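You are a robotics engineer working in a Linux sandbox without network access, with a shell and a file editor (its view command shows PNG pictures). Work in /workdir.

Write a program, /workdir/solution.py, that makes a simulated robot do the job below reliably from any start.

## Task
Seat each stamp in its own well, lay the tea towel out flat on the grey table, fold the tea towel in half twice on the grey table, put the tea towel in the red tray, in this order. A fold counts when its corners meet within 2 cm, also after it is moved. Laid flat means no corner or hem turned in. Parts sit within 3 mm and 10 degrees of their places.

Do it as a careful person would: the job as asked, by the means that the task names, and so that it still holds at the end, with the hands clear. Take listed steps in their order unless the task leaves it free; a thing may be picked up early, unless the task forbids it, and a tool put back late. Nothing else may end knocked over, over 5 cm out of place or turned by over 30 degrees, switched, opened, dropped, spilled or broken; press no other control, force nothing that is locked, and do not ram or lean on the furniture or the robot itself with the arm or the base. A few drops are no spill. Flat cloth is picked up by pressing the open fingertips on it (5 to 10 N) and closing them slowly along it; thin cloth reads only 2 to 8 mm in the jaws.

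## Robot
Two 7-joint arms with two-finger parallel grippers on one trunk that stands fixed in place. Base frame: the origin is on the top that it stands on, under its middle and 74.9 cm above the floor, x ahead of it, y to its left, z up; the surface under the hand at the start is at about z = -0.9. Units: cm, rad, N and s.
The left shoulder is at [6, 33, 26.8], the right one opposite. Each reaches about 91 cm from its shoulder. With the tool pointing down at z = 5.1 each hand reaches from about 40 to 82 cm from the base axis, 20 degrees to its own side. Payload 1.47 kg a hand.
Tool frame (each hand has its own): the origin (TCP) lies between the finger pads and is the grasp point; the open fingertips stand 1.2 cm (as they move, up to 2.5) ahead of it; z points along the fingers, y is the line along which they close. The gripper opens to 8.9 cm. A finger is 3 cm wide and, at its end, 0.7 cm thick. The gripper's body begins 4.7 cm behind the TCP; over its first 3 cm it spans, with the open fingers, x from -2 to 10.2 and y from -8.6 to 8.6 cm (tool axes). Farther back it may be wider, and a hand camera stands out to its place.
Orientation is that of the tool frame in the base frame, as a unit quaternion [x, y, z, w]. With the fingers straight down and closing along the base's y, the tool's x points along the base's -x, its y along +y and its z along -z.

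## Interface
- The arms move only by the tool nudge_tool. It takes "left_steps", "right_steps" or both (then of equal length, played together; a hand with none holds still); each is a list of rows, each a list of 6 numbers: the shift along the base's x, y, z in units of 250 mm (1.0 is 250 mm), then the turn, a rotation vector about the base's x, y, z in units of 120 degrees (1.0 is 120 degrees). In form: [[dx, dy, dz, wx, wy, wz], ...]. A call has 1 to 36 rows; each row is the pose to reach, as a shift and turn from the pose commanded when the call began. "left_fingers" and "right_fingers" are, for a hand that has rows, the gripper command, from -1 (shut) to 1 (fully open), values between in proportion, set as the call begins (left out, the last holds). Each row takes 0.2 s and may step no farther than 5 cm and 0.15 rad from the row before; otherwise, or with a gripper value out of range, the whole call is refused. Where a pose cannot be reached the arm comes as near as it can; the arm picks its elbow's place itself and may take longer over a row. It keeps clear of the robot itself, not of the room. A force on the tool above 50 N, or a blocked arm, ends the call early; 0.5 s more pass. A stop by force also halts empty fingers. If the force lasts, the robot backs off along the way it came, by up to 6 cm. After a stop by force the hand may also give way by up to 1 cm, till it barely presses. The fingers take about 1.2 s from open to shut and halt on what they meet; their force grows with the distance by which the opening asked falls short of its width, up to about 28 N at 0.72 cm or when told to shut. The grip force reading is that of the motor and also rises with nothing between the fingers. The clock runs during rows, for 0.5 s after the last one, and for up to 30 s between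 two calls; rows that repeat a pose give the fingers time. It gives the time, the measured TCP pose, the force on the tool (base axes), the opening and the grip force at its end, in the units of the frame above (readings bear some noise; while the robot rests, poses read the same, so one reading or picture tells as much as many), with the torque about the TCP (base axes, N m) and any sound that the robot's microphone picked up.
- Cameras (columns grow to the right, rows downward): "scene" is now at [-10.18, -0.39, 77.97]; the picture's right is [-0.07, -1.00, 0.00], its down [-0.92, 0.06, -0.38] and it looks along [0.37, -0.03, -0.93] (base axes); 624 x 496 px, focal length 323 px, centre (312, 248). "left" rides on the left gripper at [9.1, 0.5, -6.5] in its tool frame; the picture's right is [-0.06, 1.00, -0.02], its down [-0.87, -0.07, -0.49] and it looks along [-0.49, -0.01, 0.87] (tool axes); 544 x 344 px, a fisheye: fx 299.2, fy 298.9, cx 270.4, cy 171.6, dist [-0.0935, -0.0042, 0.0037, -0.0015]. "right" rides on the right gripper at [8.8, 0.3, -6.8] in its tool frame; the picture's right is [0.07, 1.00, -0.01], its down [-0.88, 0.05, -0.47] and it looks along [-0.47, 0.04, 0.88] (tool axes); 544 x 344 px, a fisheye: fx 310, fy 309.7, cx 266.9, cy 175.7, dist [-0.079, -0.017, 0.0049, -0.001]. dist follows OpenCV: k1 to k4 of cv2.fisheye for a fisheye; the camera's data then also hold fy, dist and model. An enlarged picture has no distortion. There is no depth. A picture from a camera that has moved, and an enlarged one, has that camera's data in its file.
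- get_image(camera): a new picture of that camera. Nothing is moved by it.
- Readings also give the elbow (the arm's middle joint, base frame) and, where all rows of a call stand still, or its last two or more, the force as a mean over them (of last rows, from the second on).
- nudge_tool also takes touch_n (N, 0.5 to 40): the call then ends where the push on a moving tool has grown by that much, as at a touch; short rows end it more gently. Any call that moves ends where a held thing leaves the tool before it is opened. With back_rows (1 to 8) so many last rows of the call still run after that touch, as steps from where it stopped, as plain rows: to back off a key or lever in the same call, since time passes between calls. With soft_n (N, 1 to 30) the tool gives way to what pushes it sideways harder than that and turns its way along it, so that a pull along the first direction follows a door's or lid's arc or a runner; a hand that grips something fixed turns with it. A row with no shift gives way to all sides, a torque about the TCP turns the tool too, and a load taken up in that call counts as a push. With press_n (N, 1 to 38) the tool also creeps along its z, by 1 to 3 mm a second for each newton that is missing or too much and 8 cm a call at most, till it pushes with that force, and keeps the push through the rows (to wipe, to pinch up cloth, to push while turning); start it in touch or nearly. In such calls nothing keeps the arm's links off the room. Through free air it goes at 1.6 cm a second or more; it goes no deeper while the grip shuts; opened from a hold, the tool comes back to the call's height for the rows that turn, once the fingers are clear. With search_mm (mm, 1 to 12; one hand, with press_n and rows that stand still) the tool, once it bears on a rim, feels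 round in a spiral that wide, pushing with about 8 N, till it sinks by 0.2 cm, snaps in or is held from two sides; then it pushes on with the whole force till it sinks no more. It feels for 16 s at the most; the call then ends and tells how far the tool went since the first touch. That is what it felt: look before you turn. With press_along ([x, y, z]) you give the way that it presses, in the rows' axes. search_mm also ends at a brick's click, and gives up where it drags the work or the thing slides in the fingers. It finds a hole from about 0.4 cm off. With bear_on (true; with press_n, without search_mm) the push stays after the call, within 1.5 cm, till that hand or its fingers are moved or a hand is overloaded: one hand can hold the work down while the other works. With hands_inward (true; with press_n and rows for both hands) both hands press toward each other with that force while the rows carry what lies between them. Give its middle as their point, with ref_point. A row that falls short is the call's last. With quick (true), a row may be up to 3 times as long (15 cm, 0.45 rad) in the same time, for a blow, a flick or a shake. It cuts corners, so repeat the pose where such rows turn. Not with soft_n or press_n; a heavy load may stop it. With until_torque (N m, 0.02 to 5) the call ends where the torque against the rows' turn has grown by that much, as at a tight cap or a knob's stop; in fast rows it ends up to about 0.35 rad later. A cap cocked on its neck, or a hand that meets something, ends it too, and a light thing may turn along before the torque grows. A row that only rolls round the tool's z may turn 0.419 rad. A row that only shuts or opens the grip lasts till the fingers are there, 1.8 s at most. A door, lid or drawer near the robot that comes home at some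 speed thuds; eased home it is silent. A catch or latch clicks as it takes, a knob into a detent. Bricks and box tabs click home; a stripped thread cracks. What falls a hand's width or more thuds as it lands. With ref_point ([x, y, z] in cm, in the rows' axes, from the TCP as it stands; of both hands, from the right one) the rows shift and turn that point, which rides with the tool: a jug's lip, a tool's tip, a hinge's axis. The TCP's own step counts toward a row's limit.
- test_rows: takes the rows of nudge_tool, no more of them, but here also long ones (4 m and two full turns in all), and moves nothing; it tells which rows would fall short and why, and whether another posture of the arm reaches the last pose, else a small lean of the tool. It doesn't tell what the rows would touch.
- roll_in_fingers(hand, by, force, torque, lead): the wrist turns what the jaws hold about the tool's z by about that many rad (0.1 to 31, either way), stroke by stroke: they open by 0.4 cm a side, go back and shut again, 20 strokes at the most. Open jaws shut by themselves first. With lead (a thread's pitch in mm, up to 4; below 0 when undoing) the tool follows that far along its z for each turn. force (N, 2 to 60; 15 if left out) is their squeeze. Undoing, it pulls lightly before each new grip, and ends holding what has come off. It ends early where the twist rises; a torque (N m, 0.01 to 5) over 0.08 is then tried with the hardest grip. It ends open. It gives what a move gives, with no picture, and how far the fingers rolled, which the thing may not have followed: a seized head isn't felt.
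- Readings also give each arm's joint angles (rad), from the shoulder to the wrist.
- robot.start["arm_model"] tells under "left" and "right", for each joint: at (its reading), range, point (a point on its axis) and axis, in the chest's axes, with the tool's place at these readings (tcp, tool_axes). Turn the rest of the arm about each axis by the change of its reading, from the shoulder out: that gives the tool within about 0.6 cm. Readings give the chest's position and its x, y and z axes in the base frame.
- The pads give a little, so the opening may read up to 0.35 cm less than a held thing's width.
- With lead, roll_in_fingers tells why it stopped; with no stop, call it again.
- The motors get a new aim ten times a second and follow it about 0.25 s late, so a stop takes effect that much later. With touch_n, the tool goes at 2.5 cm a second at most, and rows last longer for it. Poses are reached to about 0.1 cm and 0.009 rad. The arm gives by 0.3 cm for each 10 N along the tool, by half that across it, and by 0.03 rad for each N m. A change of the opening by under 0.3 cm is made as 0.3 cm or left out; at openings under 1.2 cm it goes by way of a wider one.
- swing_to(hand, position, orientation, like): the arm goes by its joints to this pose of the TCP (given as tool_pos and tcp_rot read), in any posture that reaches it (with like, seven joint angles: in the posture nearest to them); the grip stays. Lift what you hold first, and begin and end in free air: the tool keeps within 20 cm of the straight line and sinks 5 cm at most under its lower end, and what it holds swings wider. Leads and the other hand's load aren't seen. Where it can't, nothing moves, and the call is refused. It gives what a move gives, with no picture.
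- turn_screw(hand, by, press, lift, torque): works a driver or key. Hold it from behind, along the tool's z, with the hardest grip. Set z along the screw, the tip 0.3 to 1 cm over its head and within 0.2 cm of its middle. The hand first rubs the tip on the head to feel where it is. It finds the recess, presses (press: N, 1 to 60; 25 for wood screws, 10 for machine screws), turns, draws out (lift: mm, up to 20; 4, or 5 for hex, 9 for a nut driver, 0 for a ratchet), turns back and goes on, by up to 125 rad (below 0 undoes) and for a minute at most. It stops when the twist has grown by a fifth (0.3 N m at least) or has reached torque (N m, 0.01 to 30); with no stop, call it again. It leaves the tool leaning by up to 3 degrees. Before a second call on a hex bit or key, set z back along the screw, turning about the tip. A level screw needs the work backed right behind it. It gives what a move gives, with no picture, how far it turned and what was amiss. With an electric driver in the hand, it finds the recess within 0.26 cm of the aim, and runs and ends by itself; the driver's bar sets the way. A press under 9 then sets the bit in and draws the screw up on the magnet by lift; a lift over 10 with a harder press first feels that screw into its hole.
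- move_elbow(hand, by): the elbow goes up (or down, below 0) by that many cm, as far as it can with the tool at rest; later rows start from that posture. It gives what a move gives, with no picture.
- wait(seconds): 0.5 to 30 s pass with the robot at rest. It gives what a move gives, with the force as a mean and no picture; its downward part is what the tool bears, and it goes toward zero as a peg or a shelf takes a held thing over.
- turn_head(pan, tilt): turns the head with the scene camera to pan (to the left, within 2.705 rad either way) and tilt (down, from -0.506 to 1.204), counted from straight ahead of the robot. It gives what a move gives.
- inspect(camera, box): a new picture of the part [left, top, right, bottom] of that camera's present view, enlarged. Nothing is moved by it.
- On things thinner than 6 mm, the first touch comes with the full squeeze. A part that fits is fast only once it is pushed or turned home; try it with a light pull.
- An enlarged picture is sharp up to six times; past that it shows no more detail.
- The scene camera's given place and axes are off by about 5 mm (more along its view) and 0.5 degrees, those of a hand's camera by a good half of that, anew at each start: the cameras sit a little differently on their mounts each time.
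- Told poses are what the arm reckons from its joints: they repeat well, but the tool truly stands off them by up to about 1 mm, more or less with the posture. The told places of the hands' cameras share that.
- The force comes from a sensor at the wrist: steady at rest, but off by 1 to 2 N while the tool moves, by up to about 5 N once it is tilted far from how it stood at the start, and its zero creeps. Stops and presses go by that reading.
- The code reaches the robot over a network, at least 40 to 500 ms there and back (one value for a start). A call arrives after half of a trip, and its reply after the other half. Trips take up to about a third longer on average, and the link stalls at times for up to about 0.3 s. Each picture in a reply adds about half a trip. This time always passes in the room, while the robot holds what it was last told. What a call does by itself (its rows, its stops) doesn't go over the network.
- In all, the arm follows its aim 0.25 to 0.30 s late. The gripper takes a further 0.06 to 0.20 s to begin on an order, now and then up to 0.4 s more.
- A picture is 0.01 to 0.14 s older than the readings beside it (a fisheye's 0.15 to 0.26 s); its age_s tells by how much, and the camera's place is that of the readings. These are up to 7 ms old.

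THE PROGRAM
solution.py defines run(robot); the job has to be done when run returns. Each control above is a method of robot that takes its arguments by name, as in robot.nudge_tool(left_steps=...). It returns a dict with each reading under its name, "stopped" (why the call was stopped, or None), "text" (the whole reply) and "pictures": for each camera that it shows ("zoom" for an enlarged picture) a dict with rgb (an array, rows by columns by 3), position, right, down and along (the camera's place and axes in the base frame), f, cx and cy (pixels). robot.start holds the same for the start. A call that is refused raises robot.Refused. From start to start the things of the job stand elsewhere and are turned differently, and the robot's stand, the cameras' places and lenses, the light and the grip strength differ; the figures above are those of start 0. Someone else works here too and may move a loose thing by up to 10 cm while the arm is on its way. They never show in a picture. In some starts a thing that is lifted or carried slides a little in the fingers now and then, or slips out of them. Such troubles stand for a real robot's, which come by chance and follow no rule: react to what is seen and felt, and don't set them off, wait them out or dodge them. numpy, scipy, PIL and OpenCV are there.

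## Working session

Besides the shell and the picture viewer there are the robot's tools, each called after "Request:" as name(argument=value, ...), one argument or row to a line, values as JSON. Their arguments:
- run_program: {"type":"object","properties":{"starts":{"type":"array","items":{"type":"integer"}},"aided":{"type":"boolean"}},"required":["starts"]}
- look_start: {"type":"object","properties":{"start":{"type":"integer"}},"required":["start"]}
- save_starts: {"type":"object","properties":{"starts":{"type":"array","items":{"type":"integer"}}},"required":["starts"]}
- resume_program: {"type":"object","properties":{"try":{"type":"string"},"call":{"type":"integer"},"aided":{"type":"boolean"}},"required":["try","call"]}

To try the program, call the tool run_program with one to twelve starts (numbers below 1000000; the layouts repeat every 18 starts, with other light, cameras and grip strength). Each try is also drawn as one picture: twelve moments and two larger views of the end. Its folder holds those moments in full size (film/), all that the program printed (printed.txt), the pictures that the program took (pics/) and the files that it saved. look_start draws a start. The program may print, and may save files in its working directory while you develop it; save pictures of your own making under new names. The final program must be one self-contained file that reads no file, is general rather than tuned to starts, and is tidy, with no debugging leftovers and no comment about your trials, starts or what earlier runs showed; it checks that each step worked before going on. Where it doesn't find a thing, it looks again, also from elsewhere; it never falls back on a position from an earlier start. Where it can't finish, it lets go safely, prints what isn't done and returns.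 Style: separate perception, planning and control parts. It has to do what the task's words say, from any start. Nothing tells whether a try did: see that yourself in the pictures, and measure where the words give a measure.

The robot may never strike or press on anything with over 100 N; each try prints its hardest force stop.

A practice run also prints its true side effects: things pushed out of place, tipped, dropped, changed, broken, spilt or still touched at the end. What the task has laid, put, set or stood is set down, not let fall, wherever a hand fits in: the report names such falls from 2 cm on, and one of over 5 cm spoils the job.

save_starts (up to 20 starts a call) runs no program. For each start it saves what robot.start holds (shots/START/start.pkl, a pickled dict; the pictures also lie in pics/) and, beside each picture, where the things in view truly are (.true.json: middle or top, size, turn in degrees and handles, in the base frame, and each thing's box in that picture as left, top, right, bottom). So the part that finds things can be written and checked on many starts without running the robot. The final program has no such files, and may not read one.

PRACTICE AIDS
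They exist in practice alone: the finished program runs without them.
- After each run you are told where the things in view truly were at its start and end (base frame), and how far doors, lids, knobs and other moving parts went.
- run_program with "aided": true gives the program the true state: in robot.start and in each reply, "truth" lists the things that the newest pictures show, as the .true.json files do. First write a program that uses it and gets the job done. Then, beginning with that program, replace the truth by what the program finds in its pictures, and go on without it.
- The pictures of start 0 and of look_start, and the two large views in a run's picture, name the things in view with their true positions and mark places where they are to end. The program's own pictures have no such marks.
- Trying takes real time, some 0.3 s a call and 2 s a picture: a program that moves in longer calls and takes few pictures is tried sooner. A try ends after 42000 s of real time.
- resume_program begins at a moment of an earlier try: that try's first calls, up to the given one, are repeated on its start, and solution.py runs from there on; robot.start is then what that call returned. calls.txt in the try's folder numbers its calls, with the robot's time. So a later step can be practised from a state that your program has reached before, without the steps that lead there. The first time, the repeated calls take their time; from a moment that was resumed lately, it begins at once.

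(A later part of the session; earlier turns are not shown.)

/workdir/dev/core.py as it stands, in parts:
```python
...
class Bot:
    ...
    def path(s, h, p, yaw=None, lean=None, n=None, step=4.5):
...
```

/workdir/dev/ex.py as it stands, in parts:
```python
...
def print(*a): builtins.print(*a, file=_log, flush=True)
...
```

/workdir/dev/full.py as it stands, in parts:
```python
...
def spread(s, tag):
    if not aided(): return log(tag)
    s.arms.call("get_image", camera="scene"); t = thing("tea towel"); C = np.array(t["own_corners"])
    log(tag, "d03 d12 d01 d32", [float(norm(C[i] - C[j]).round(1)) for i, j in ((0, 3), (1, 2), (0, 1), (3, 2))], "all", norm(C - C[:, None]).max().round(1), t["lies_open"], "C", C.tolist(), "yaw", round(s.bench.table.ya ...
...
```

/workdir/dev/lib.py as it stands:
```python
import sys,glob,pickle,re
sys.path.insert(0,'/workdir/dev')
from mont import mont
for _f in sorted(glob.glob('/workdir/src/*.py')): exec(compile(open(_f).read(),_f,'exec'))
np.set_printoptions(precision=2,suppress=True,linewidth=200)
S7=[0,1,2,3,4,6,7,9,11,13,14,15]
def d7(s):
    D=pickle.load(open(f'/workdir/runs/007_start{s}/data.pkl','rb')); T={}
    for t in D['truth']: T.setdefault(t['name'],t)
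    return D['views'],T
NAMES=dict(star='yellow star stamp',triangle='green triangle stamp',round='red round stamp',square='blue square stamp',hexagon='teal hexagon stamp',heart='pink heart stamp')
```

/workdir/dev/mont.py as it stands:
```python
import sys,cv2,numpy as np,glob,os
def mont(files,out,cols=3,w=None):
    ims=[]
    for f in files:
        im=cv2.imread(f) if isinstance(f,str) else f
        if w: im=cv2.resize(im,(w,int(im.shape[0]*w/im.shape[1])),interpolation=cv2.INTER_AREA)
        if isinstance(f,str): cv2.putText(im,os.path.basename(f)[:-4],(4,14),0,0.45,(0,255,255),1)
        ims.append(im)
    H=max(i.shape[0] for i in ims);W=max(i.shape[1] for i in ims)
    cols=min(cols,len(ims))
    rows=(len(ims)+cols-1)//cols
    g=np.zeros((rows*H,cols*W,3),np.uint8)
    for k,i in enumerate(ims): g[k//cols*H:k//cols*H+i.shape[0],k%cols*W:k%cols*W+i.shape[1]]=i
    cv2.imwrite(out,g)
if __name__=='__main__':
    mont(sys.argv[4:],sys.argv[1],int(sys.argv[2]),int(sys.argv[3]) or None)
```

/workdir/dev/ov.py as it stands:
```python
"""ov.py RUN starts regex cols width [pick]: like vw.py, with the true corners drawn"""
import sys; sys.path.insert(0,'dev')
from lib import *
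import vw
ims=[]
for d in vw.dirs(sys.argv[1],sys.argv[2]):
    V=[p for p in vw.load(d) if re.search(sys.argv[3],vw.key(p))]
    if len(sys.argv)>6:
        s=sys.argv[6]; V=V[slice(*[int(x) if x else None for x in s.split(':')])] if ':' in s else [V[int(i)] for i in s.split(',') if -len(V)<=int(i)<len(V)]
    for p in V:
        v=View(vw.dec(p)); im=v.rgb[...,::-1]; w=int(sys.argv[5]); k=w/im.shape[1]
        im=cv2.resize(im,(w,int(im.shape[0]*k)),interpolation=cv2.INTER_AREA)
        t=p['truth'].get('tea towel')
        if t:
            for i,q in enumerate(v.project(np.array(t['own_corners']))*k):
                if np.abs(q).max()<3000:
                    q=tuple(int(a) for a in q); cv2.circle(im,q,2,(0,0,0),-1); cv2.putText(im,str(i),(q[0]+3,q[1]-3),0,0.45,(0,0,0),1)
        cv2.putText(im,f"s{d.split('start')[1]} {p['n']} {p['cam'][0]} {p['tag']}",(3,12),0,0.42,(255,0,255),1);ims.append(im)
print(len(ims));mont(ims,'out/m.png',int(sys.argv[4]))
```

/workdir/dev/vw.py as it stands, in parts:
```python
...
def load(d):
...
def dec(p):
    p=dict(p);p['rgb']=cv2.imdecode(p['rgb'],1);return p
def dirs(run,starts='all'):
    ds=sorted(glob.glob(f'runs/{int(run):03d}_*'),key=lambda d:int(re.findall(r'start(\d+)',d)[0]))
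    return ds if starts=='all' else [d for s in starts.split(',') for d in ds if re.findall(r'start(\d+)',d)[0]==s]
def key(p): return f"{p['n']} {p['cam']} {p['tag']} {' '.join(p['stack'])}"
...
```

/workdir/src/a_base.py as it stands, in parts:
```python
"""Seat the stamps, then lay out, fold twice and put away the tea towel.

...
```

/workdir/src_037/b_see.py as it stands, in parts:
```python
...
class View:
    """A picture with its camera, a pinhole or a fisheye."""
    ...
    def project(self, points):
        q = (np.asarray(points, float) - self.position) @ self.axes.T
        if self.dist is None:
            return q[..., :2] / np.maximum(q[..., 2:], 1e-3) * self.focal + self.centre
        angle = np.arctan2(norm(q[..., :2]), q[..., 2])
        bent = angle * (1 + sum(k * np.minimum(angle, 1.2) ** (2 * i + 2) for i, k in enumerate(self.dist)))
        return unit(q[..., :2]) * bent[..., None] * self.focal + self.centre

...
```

View /workdir/out/m1.png

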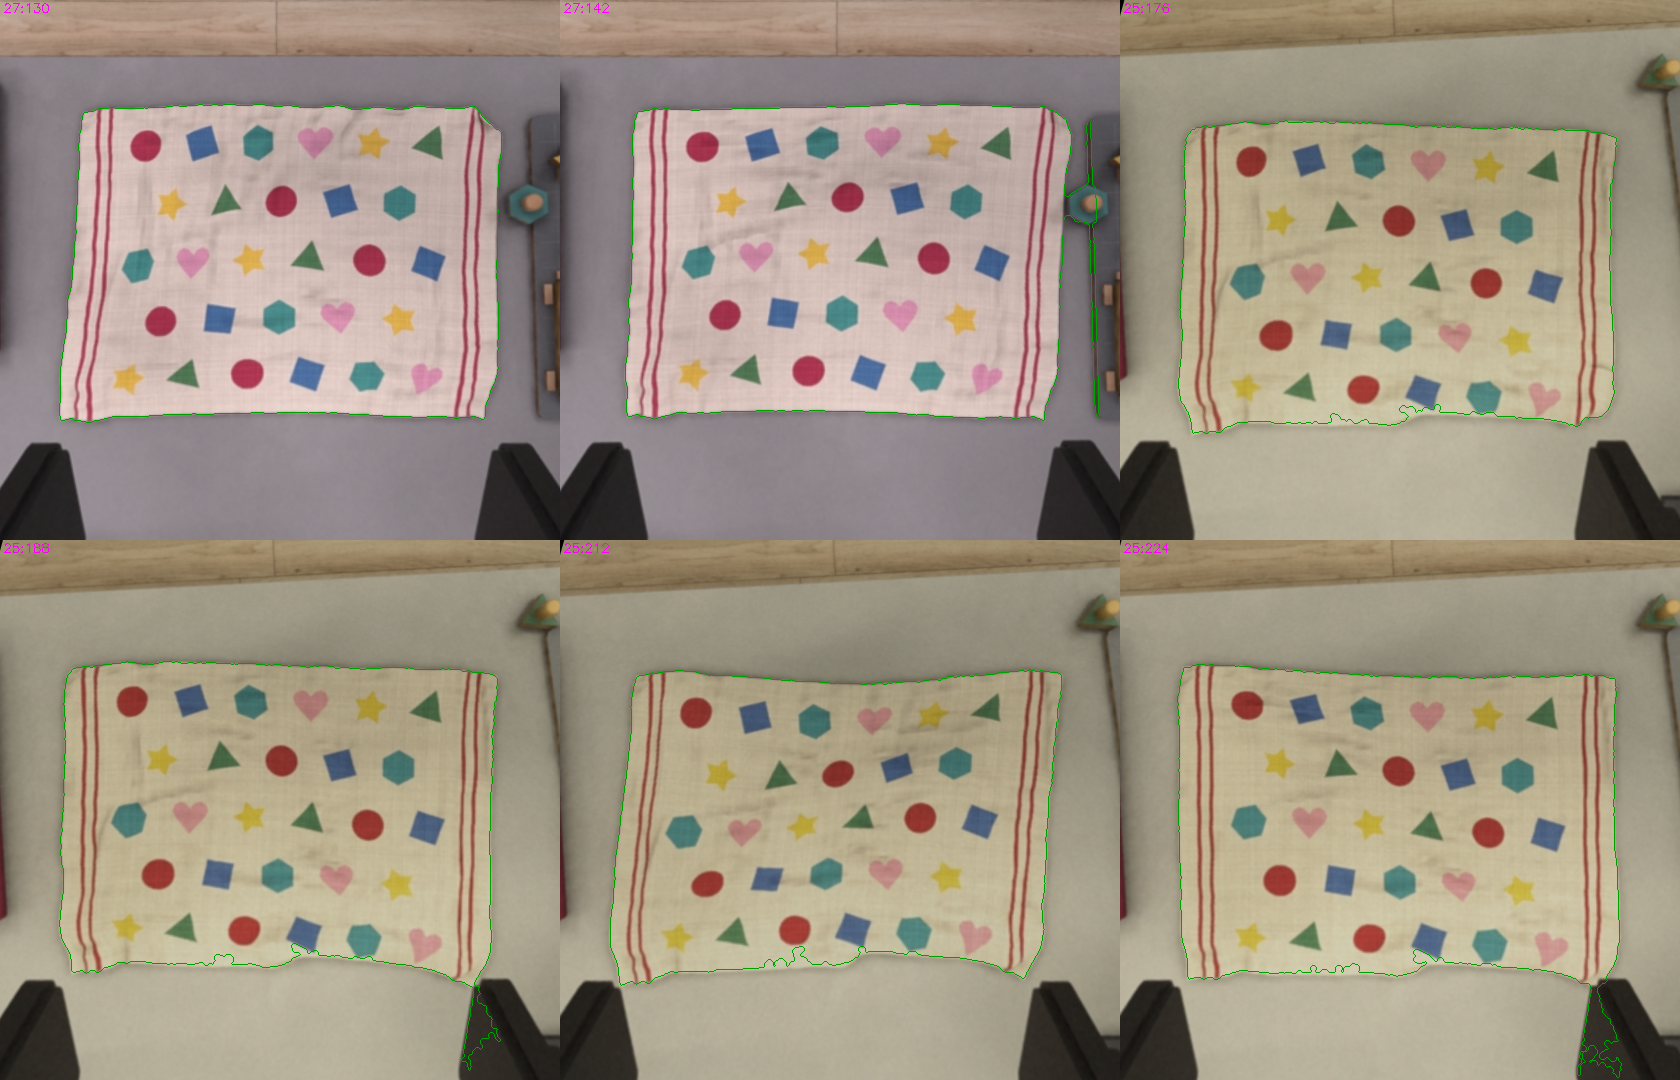

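View /workdir/out/m.png

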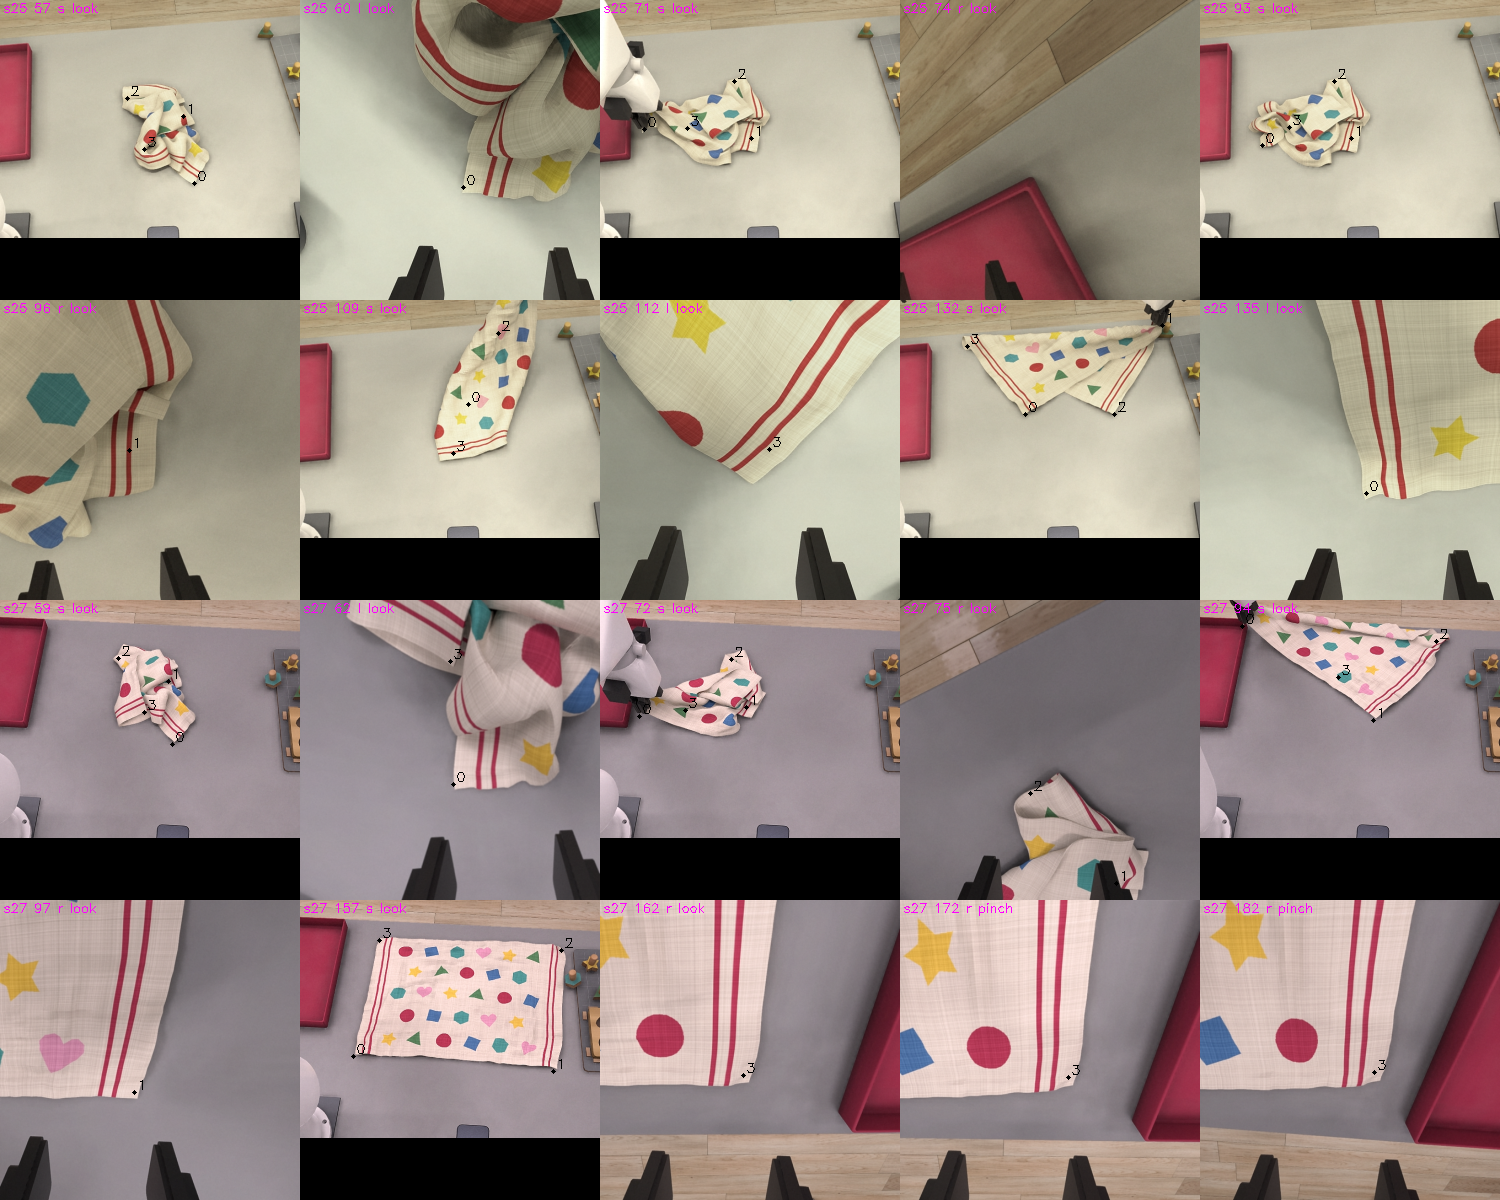

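```bash
cd /workdir && python3 dev/vw.py 38 25,29,22 '_fold' 6 270 2:14 >/dev/null; python3 - <<'E'
import sys; sys.path.insert(0,'dev')
import vw
for d in vw.dirs(38,'29'):
    for p in vw.load(d): print(vw.key(p)[:90])
E
```

```text
7 scene get_to_know work g get_to_know overview plan
9 left get_to_know work g get_to_know overview plan
11 right get_to_know work g get_to_know overview plan
17 right _measure_holder g _measure_holder _wide_views _view plan
20 right _measure_holder _only g _measure_holder _view plan
23 right _measure_holder _only g _measure_holder _view plan
26 right _measure_holder _only g _measure_holder _view plan
29 right _measure_holder _only g _measure_holder _view plan
32 right _measure_holder _only g _measure_holder _view plan
35 right _measure_holder _only g _measure_holder _view plan
39 scene find clear_lane make_room g find plan
42 left find clear_lane make_room g find plan
51 scene find make_room _slide g find plan
54 left find make_room _slide g find plan
57 scene look run _take_long_hem g look plan
60 left look g run _take_long_hem _take plan
70 scene look run _take_long_hem g look plan
73 right look g run _take_long_hem _take plan
92 scene look run _take_long_hem g look plan
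95 right look g run _take_long_hem _take plan
116 right measure run _smooth g measure plan
128 right measure run _smooth g measure plan
140 right measure run _smooth g measure plan
152 right measure run _smooth g measure plan
170 right measure run _smooth g measure plan
181 right measure run _smooth g measure plan
193 right measure _fold _take_far_edge g measure plan
198 left _corners_seen _fold _take_far_edge g _corners_seen plan
200 right _corners_seen _fold _take_far_edge g _corners_seen plan
214 left _corners_seen first_fold _fold g _corners_seen plan
216 right _corners_seen first_fold _fold g _corners_seen plan
220 left placed first_fold _fold g <lambda> jaws
222 right placed first_fold _fold g <lambda> jaws
228 left released first_fold _fold g <lambda> jaws
230 right released first_fold _fold g <lambda> jaws
243 right measure first_fold _fold g measure plan
254 right measure first_fold _crease g measure plan
267 right measure _fold _take_far_edge g measure plan
272 left _corners_seen _fold _take_far_edge g _corners_seen plan
274 right _corners_seen _fold _take_far_edge g _corners_seen plan
288 left _corners_seen second_fold _fold g _corners_seen plan
290 right _corners_seen second_fold _fold g _corners_seen plan
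294 left placed second_fold _fold g <lambda> jaws
296 right placed second_fold _fold g <lambda> jaws
302 left released second_fold _fold g <lambda> jaws
304 right released second_fold _fold g <lambda> jaws
317 right measure second_fold _fold g measure plan
326 right measure second_fold _crease g measure plan
338 scene find put_in_tray present g find plan
342 left find put_in_tray present g find plan
351 scene find present _slide g find plan
354 left find present _slide g find plan
358 right measure work put_in_tray g measure plan
362 left _corners_seen put_in_tray _take_far_edge g _corners_seen plan
364 right _corners_seen put_in_tray _take_far_edge g _corners_seen plan
384 left placed work put_in_tray g <lambda> jaws
386 right placed work put_in_tray g <lambda> jaws
392 left released work put_in_tray g <lambda> jaws
394 right released work put_in_tray g <lambda> jaws
398 scene find g _load g find plan
401 left find g _load g find plan
404 scene find g put_back g find plan
407 left find g put_back g find plan
416 scene find put_back _slide g find plan
419 left find put_back _slide g find plan
```

```bash
cd /workdir && python3 dev/ov.py 38 25,29,22 'first_fold _fold' 7 270
```

```text
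21
```

View /workdir/out/m.png

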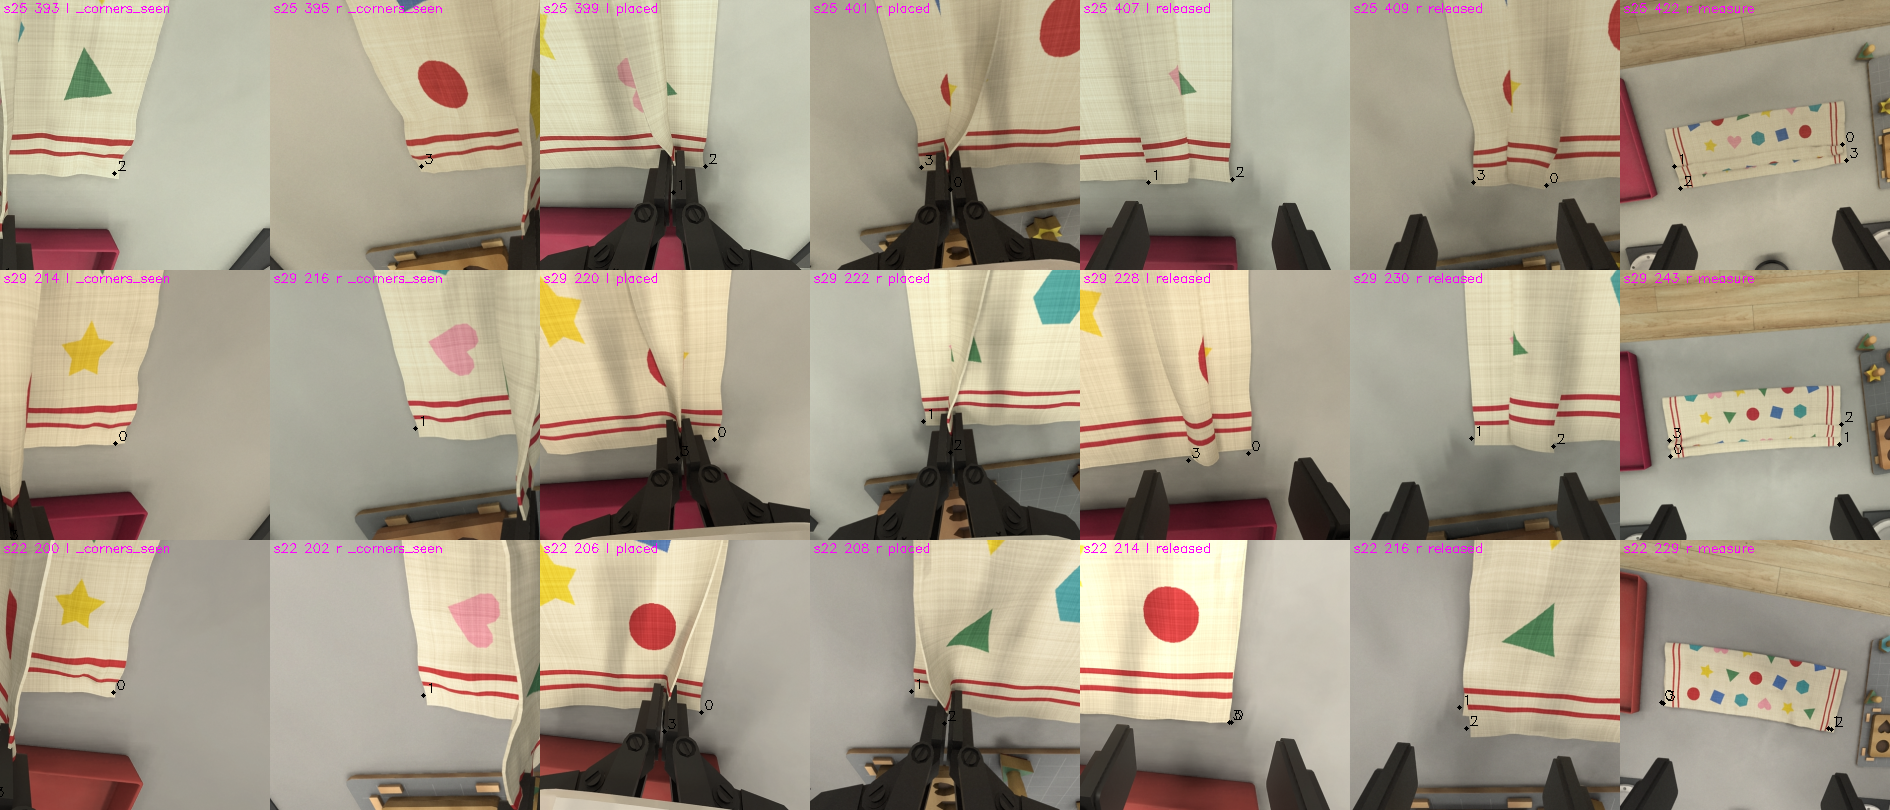

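```bash
cd /workdir && for r in 031 037 038; do for d in $(ls -d runs/${r}_start* | sort -V); do echo "$r s${d#*start}: $(grep -h 'SETBACK\|FLAT\|FOLD1' $d/log.txt | grep -v 'shut_and_lift' | sed 's/^\[[^]]*\] //; s/SETBACK //; s/ \[.*//; s/ d03.*//; s/the //g' | awk '/FOLD1/{exit}1' | cut -c1-28 | head -6 | tr '\n' '|')"; done; done
```

```text
031 s0: a corner or a hem is turned |no long hem was found|FLAT|
031 s1: stamp has moved|hands would meet|FLAT|
031 s2: FLAT|
031 s3: FLAT|
031 s4: stamp has moved|FLAT|
031 s5: FLAT|
031 s6: stamp has moved|FLAT|
031 s7: FLAT|
031 s8: hands would meet|FLAT|
031 s9: stamp has moved|stopped in row 9 (right hand|stamp has gone|stamp has gone|stamp has gone|stamp has gone|
031 s11: FLAT|
031 s13: FLAT|
037 s0: FLAT|
037 s1: FLAT|
037 s3: FLAT|
037 s5: a corner or a hem is turned |FLAT|
037 s8: no long hem was found|no corner was free|
037 s9: a corner or a hem is turned |FLAT|
037 s10: a corner or a hem is turned |FLAT|
037 s12: FLAT|
037 s14: FLAT|
037 s15: FLAT|
037 s16: no long hem was found|no long hem was found|
037 s17: FLAT|
038 s18: FLAT|
038 s20: FLAT|
038 s21: hands would meet|no corner was free|no long hem was found|stopped in row 9 (left hand)|
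038 s22: FLAT|
038 s24: FLAT|
038 s25: towel is not in sight|a corner or a hem is turned |FLAT|
038 s26: a corner or a hem is turned |no long hem was found|no corner was free|corner has moved|
038 s27: towel did not open|towel cannot be pinched|hands would meet|towel cannot be pinched|hands would meet|FLAT|
038 s29: FLAT|
038 s31: FLAT|
038 s34: FLAT|
038 s35: FLAT|
```

```bash
cd /workdir && python3 dev/ov.py 38 all 'scene.*_take_long_hem g look' 6 310 0:3
```

```text
36
```

View /workdir/out/m.png

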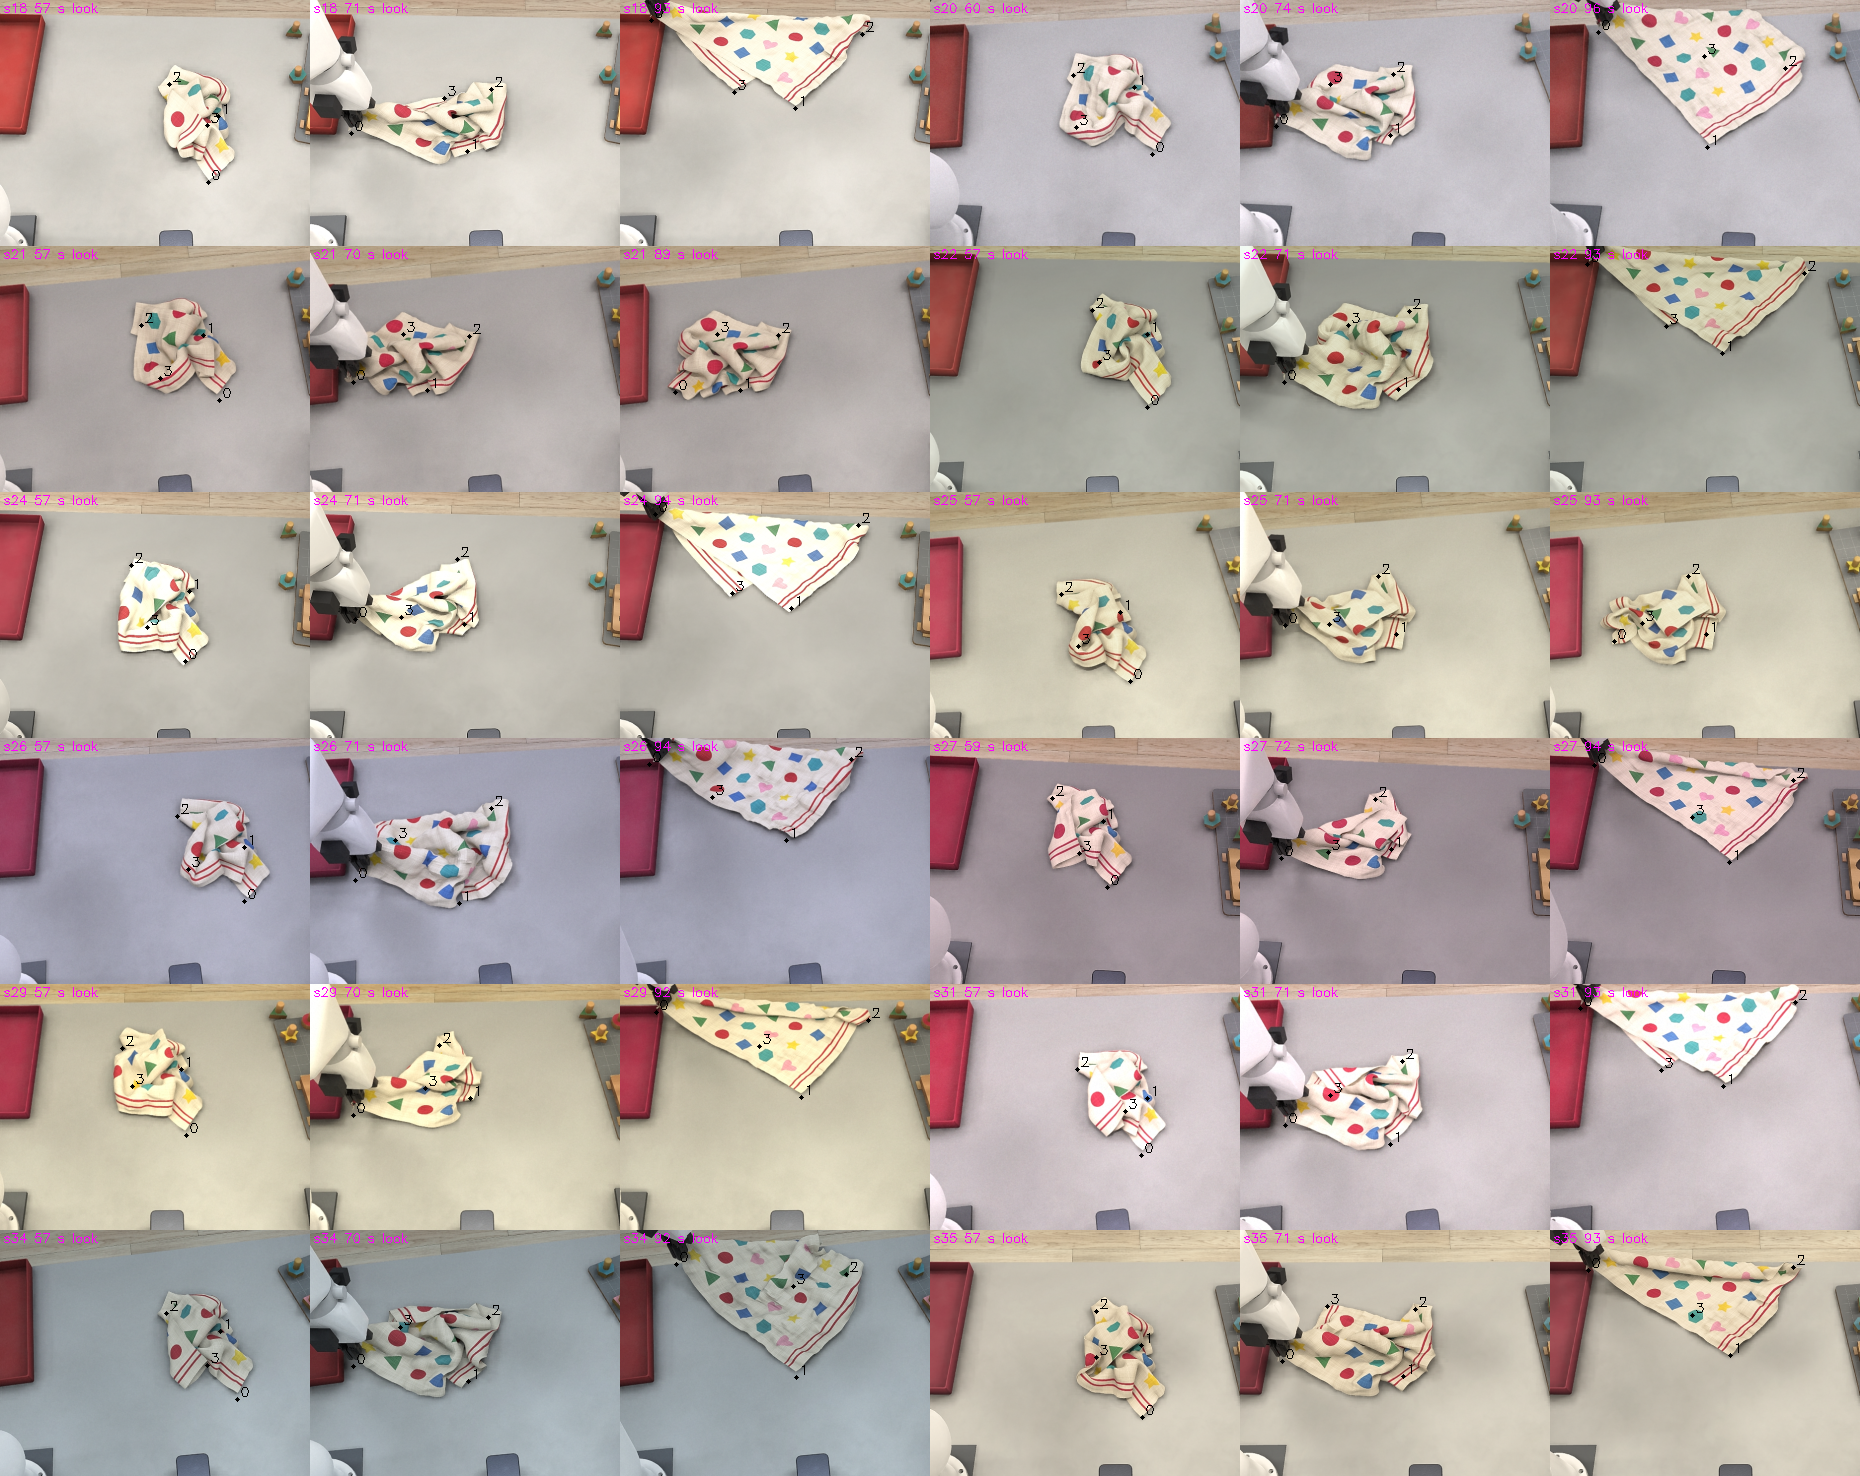

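```bash
cd /workdir && cat > dev/t21.py <<'E'
"""t21.py run:start:n,... cols width : chosen views with true corners"""
import sys; sys.path.insert(0,'dev')
from lib import *
import vw
ims=[]; w=int(sys.argv[3])
for item in sys.argv[1].split(','):
    r,s,n=item.split(':'); d=vw.dirs(r,s)[0]
    p=[p for p in vw.load(d) if p['n']<=int(n)][-1]
    v=View(vw.dec(p)); im=v.rgb[...,::-1]; k=w/im.shape[1]
    im=cv2.resize(im,(w,int(im.shape[0]*k)),interpolation=cv2.INTER_AREA)
    t=p['truth'].get('tea towel')
    if t:
        for i,q in enumerate(v.project(np.array(t['own_corners']))*k):
            if np.abs(q).max()<3000:
                q=tuple(int(a) for a in q); cv2.circle(im,q,2,(0,0,0),-1); cv2.putText(im,str(i),(q[0]+3,q[1]-3),0,0.45,(0,0,0),1)
    cv2.putText(im,f"{r} s{s} {p['n']} {p['cam'][0]} {p['tag']}",(3,12),0,0.42,(255,0,255),1);ims.append(im)
mont(ims,'out/m.png',int(sys.argv[2]))
E
grep -n "turned in" runs/03[178]*/log.txt | cut -c1-60; grep -h "SETBACK\|LOOK\|SPAN" runs/038_start21/log.txt runs/038_start26/log.txt | cut -c1-200; for d in 031_start0 037_start5 037_start9 037_start10 038_start26; do grep -m1 SHEET runs/$d/log.txt | cut -c1-12; done
```

```text
runs/031_start0/log.txt:37:[365 t=684] SETBACK a corner or a
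runs/031_start3/log.txt:131:[1046 t=1744] SETBACK a corner o
runs/037_start10/log.txt:19:[175 t=360] SETBACK a corner or 
runs/037_start5/log.txt:20:[173 t=277] SETBACK a corner or a
runs/037_start9/log.txt:17:[174 t=345] SETBACK a corner or a
runs/038_start25/log.txt:24:[236 t=402] SETBACK a corner or 
runs/038_start26/log.txt:22:[224 t=400] SETBACK a corner or 
[57 t=78] LOOK 380 [([32.9, -14.8], 0.52, 'l'), ([26.7, -9.4], 0.93, 'l')]
[70 t=97] LOOK 372 [([49.6, 15.5], 0.61, 'l'), ([28.9, 13.8], 0.63, 'r')]
[70 t=97] SETBACK the hands would meet ['_take', '_move', 'move', '_mind_hands']
[89 t=117] LOOK 386 [([50.0, 15.2], 0.57, 'l'), ([31.9, 24.9], 0.51, 'l')]
[102 t=141] SETBACK no corner was free ['_sr2', 'run', '_take_long_hem']
[122 t=165] LOOK 403 [([38.0, -6.9], 0.61, 'l'), ([36.6, 13.7], 0.89, 'r'), ([28.5, -2.2], 0.92, 'r')]
[139 t=197] LOOK 422 [([22.5, -1.0], 0.64, 'r')]
[152 t=219] SPAN 46.9
[162 t=236] LOOK 611 [([56.6, 22.4], 0.91, 'r'), ([36.6, -10.2], 0.91, 'r')]
[162 t=236] SETBACK no long hem was found ['_sr2', 'run', '_take_long_hem']
[181 t=257] LOOK 615 [([36.6, -10.4], 0.92, 'r'), ([56.5, 22.8], 0.92, 'r')]
[197 t=284] LOOK 529 [([39.2, -18.5], 0.77, 'l'), ([29.8, 9.2], 0.57, 'r')]
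[209 t=303] SETBACK stopped in row 9 (left hand): the held thing left the tool; the commanded pose is now the measured one ['carry', 'through', '_move', 'move']
[57 t=82] LOOK 308 [([28.4, -20.5], 0.52, 'l'), ([30.4, -1.7], 0.75, 'r'), ([22.8, -14.8], 0.93, 'l')]
[71 t=103] LOOK 589 []
[85 t=132] SPAN 45.0
[94 t=148] LOOK 587 [([38.8, -1.9], 0.75, 'r')]
[107 t=169] SPAN 34.9
[224 t=400] SETBACK a corner or a hem is turned in ['_sr2', 'run', '_smooth']
[239 t=418] LOOK 1248 [([60.3, 12.6], 0.85, 'r'), ([29.9, 20.4], 0.82, 'l'), ([22.1, -20.9], 0.91, 'r')]
[254 t=448] LOOK 704 [([26.5, 2.0], 0.9, 'r')]
[267 t=472] SPAN 47.0
[277 t=491] LOOK 655 [([61.1, 21.5], 0.53, 'r'), ([38.4, 3.4], 0.65, 'l')]
[277 t=491] SETBACK no long hem was found ['_sr2', 'run', '_take_long_hem']
[296 t=514] LOOK 644 [([38.4, 3.4], 0.65, 'l')]
[309 t=542] SETBACK no corner was free ['_sr2', 'run', '_take_long_hem']
[329 t=568] LOOK 605 [([61.3, 12.3], 0.56, 'r')]
[332 t=573] SETBACK the corner has moved ['run', '_take_long_hem', '_take']
[314 t=586] 
[117 t=178] 
[118 t=223] 
[116 t=226] 
[118 t=192] 
```

```bash
cd /workdir && python3 dev/t21.py 31:0:314,31:0:365,37:5:117,37:5:173,37:9:118,37:9:174,37:10:116,37:10:175,38:26:118,38:26:224,38:26:97,38:21:122,38:21:139,38:21:162,38:21:197,38:26:254,38:26:277,38:26:296,38:26:329,38:26:332 5 380
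```

```text
(no output)
```

View /workdir/out/m.png

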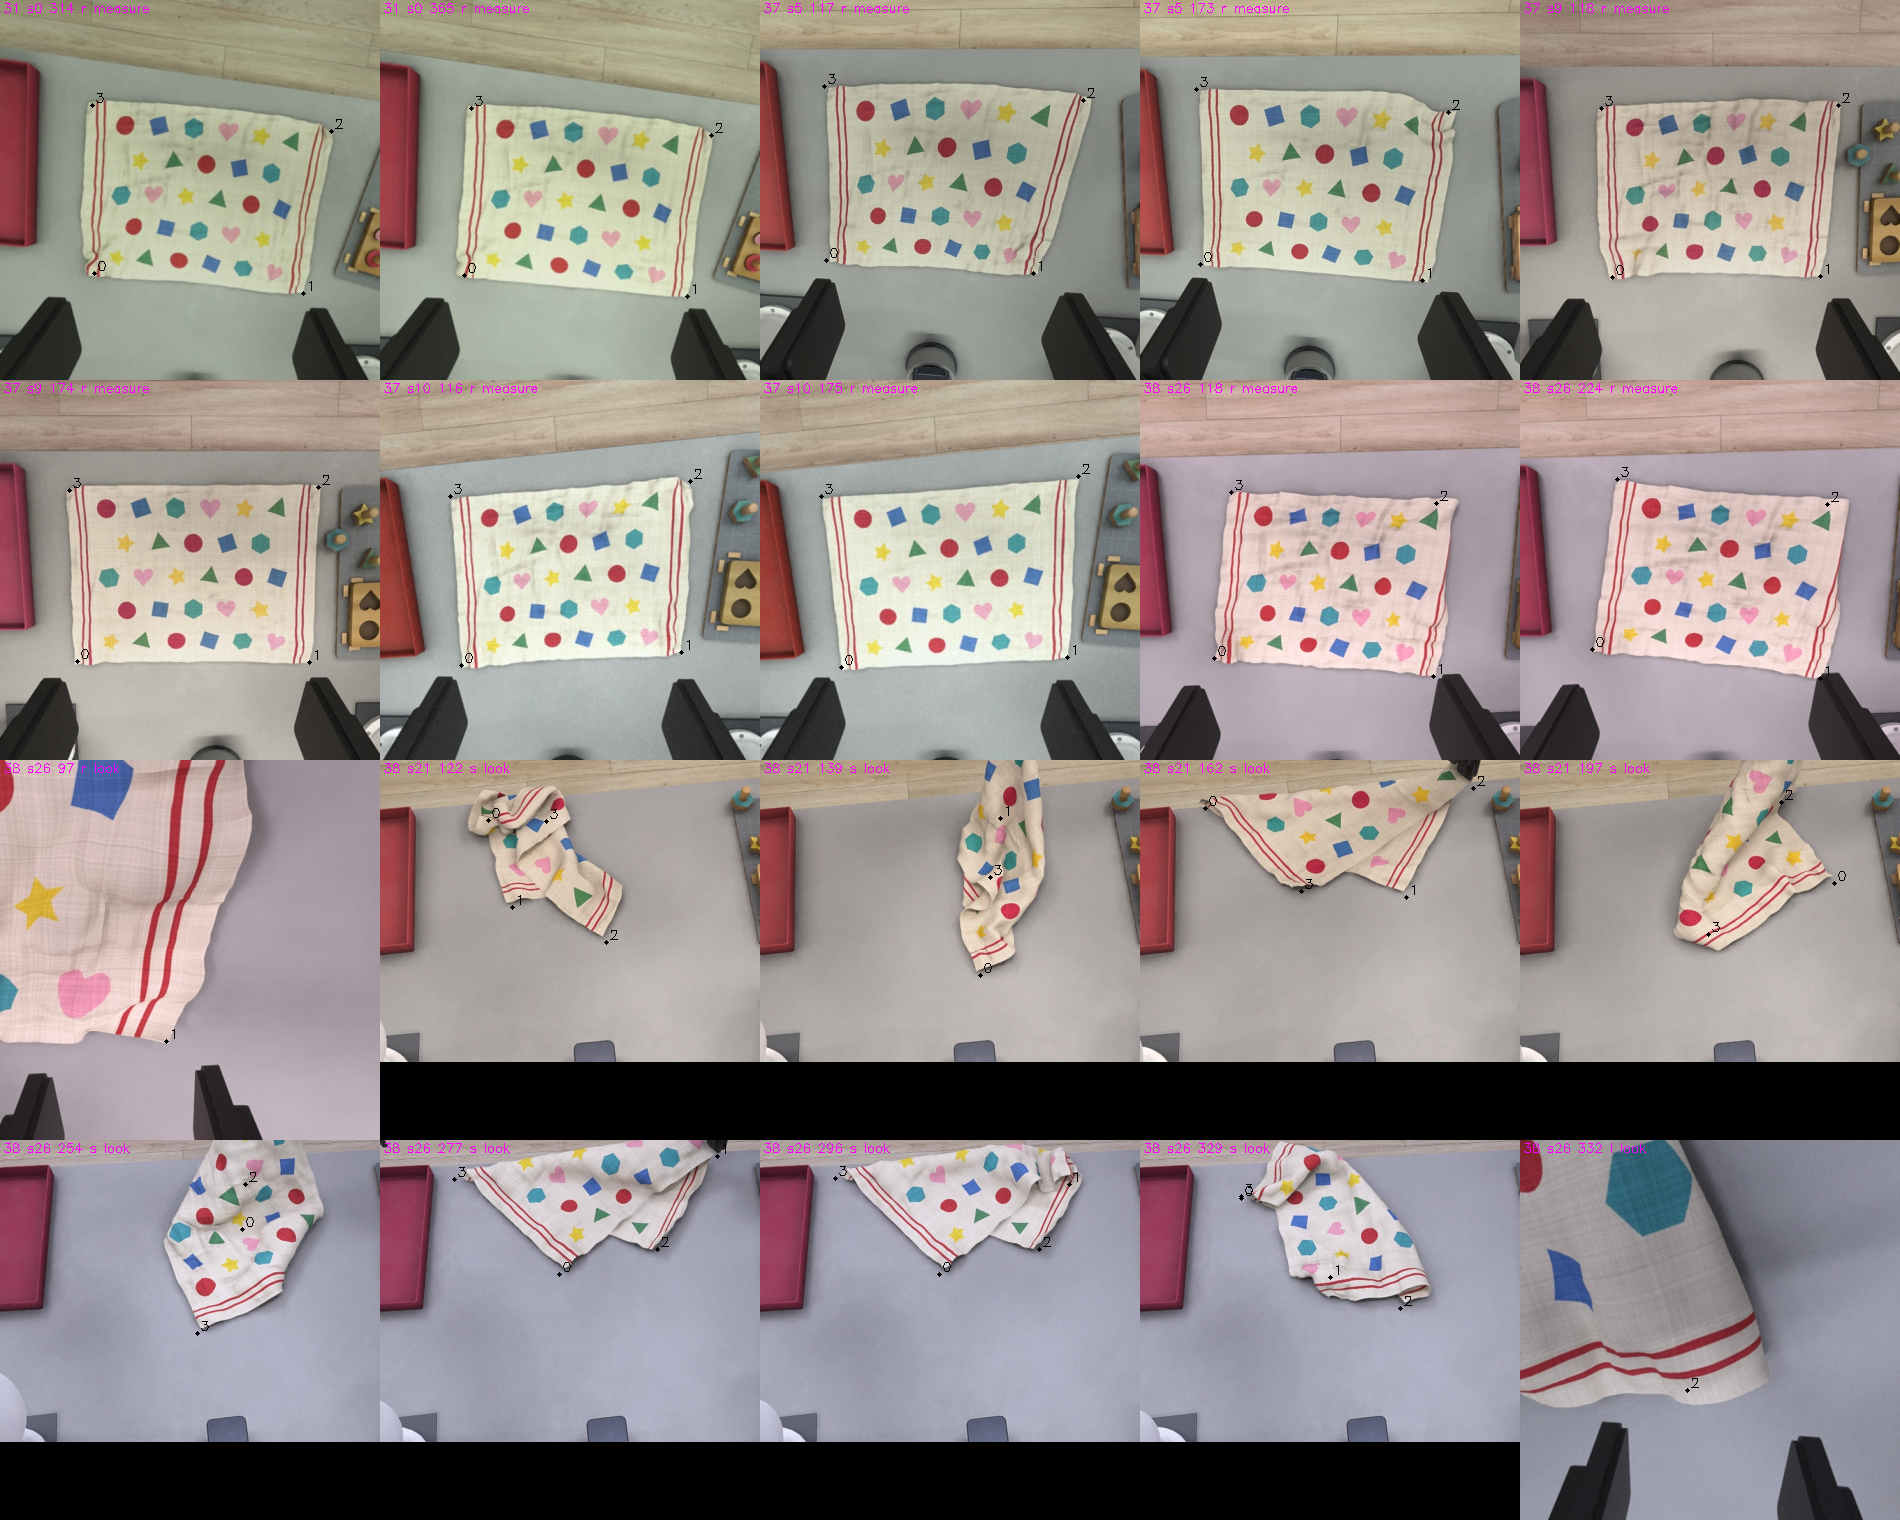

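```bash
cd /workdir && cat dev/t20.py dev/dl.py dev/ds.py dev/t16.py; ls out/ds | wc -l
```

```text
from dl import *
ims=[]
for f in files(sys.argv[1]):
    L=[it for it in pickle.load(open(f,'rb')) if it[2][0]=='look']
    for it in L[1:3]:
        plan,allowed=plan_of(it); m=towel_mask(plan,allowed); o=plan.outline(m); im=draw(plan,(),it[0],275)
        def px(p): q=(np.asarray(p[:2])-plan.low)/plan.cell/np.array(m.shape); return int(275*(1-q[1])),int(275*(1-q[0]))
        for i,c in enumerate(plan.view.slide(np.array(it[1]['truth']['tea towel']['own_corners']),plan.z)): cv2.putText(im,str(i),px(c),0,0.4,(0,0,0),1); cv2.circle(im,px(c),1,(0,0,0),-1)
        for c in find_corners(plan,o):
            if c.true: cv2.circle(im,px(c.tip),5,(255,0,0) if c.hand=='left' else (0,160,0),1)
        if it is L[1]: cv2.drawMarker(im,px(loose_end(o,(1,-0.2)).tip),(255,0,255),0,8,1)
        ims.append(im[:220])
mont(ims,'out/m.png',6)
import sys; sys.path.insert(0,'dev')
from lib import *
import vw
def plan_of(item):
    name,p,(kind,c,reach,cell,margin),t,bo,err,grey=item
    plan=Plan(View(vw.dec(p)).corrected(err),c,reach,cell,grey,cell>0.06)
    return plan,(Box(*t).depth(plan.xy)>margin)&(Box(*bo).depth(plan.xy)<0.5)&~plan.grown(tray_mask(plan),0.45)
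def files(pat='*'): return sorted(glob.glob(f'out/ds/{pat}.pkl'))
def draw(plan,masks,label,w=400):
    im=np.ascontiguousarray(plan.rgb.astype(np.uint8)[...,::-1])
    for mask,col in zip(masks,((0,160,0),(255,0,0))):
        cv2.drawContours(im,cv2.findContours(mask.astype(np.uint8),cv2.RETR_EXTERNAL,cv2.CHAIN_APPROX_NONE)[0],-1,col,1)
    im=cv2.resize(np.ascontiguousarray(im[::-1,::-1]),(w,w),interpolation=cv2.INTER_AREA); cv2.putText(im,label,(3,12),0,0.42,(255,0,255),1); return im
"""collect plans used for the towel's outline -> out/ds/*.pkl (view dict + plan parameters)"""
import sys,os; sys.path.insert(0,'dev')
from lib import *
import vw
os.makedirs('out/ds',exist_ok=True)
for run in sys.argv[1:]:
    for d in vw.dirs(run):
        if os.path.exists(d+'/state.pkl'): t,bo,z,errors,greys=pickle.load(open(d+'/state.pkl','rb'))
        else:
            l=[l for l in open(d+'/log.txt') if 'TABLE' in l]
            if not l: continue
            x=[float(a) for a in re.findall(r'-?\d+\.\d*(?:e-?\d+)?',l[0].split('TABLE')[1].replace('float64','').replace('float32',''))]
            z,t,bo,errors,greys=x[0],(np.array(x[1:3]),np.array(x[3:5]),x[5]),(np.array([40,-40.]),np.array([30,26.]),0.),{},dict.fromkeys(('left','right','scene'))
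        table,board=Box(*t),Box(*bo)
        lane=max(board.corners()[:,1].max()+TOWEL_LENGTH/2+3.5,0); out=[]
        for p in vw.load(d):
            st=p['stack']; v=View(vw.dec(p))
            ray=np.r_[(np.array(v.rgb.shape[1::-1])/2-v.centre)/v.focal,1]@v.axes; mid=v.position+ray*(z-v.position[2])/ray[2]
            if 'measure' in st: a=('measure',at((table.edge(1).x_at(lane),lane)+turned((-21,20*table.yaw),table.yaw),z+0.3),np.array([27,28]),0.1,0.2)
            elif '_corners_seen' in st: a=('corner',mid+0.4*UP,8,0.06,0.2)
            elif '_take' in st: a=('take',mid+0.1*UP,10,0.08,1.0)
            elif p['cam']=='scene' and '_take_long_hem' in st: a=('look',at((37,lane+2),z),np.array([29,33]),0.125,1.0)
            else: continue
            if greys[p['cam']] is None: greys[p['cam']]=next(Plan(View(vw.dec(q)),np.array([38,0,z]),np.array([20,50]),0.25).grey for q in vw.load(d) if q['cam']==p['cam'])
            out.append((f"{int(run)}:{d.split('start')[1]}:{p['n']}",p,a,t,bo,errors.get(p['cam'],np.zeros(6)),greys[p['cam']]))
        pickle.dump(out,open(f"out/ds/{os.path.basename(d)}.pkl",'wb'))
from dl import *
old=towel_mask
src=open('src/d_towel.py').read()
src=src.replace("tint = np.hypot(np.where(plan.yellow > 0, plan.yellow, 0.4 * plan.yellow), 0.6 * plan.red)","""glow = np.clip(plan.red - 0.02, 0, 0.08)
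    yellow = plan.yellow - glow / 2
    tint = np.hypot(np.where(yellow > 0, yellow, 0.4 * yellow), 0.6 * (plan.red - glow))""")
exec(src); new=towel_mask
ims=[];N=0
for f in files(sys.argv[1]):
    for it in pickle.load(open(f,'rb')):
        plan,allowed=plan_of(it); a,b=old(plan,allowed),new(plan,allowed); N+=1
        d=plan.area(plan.opened(a^b,0.15))
        if d>0.5: ims.append((d,draw(plan,(a,b),f"{it[0]} {it[2][0]} {d:.1f}",330)))
print(N,len(ims)); ims.sort(key=lambda x:-x[0]); mont([i for _,i in ims[:15]],'out/m.png',5)
36
```

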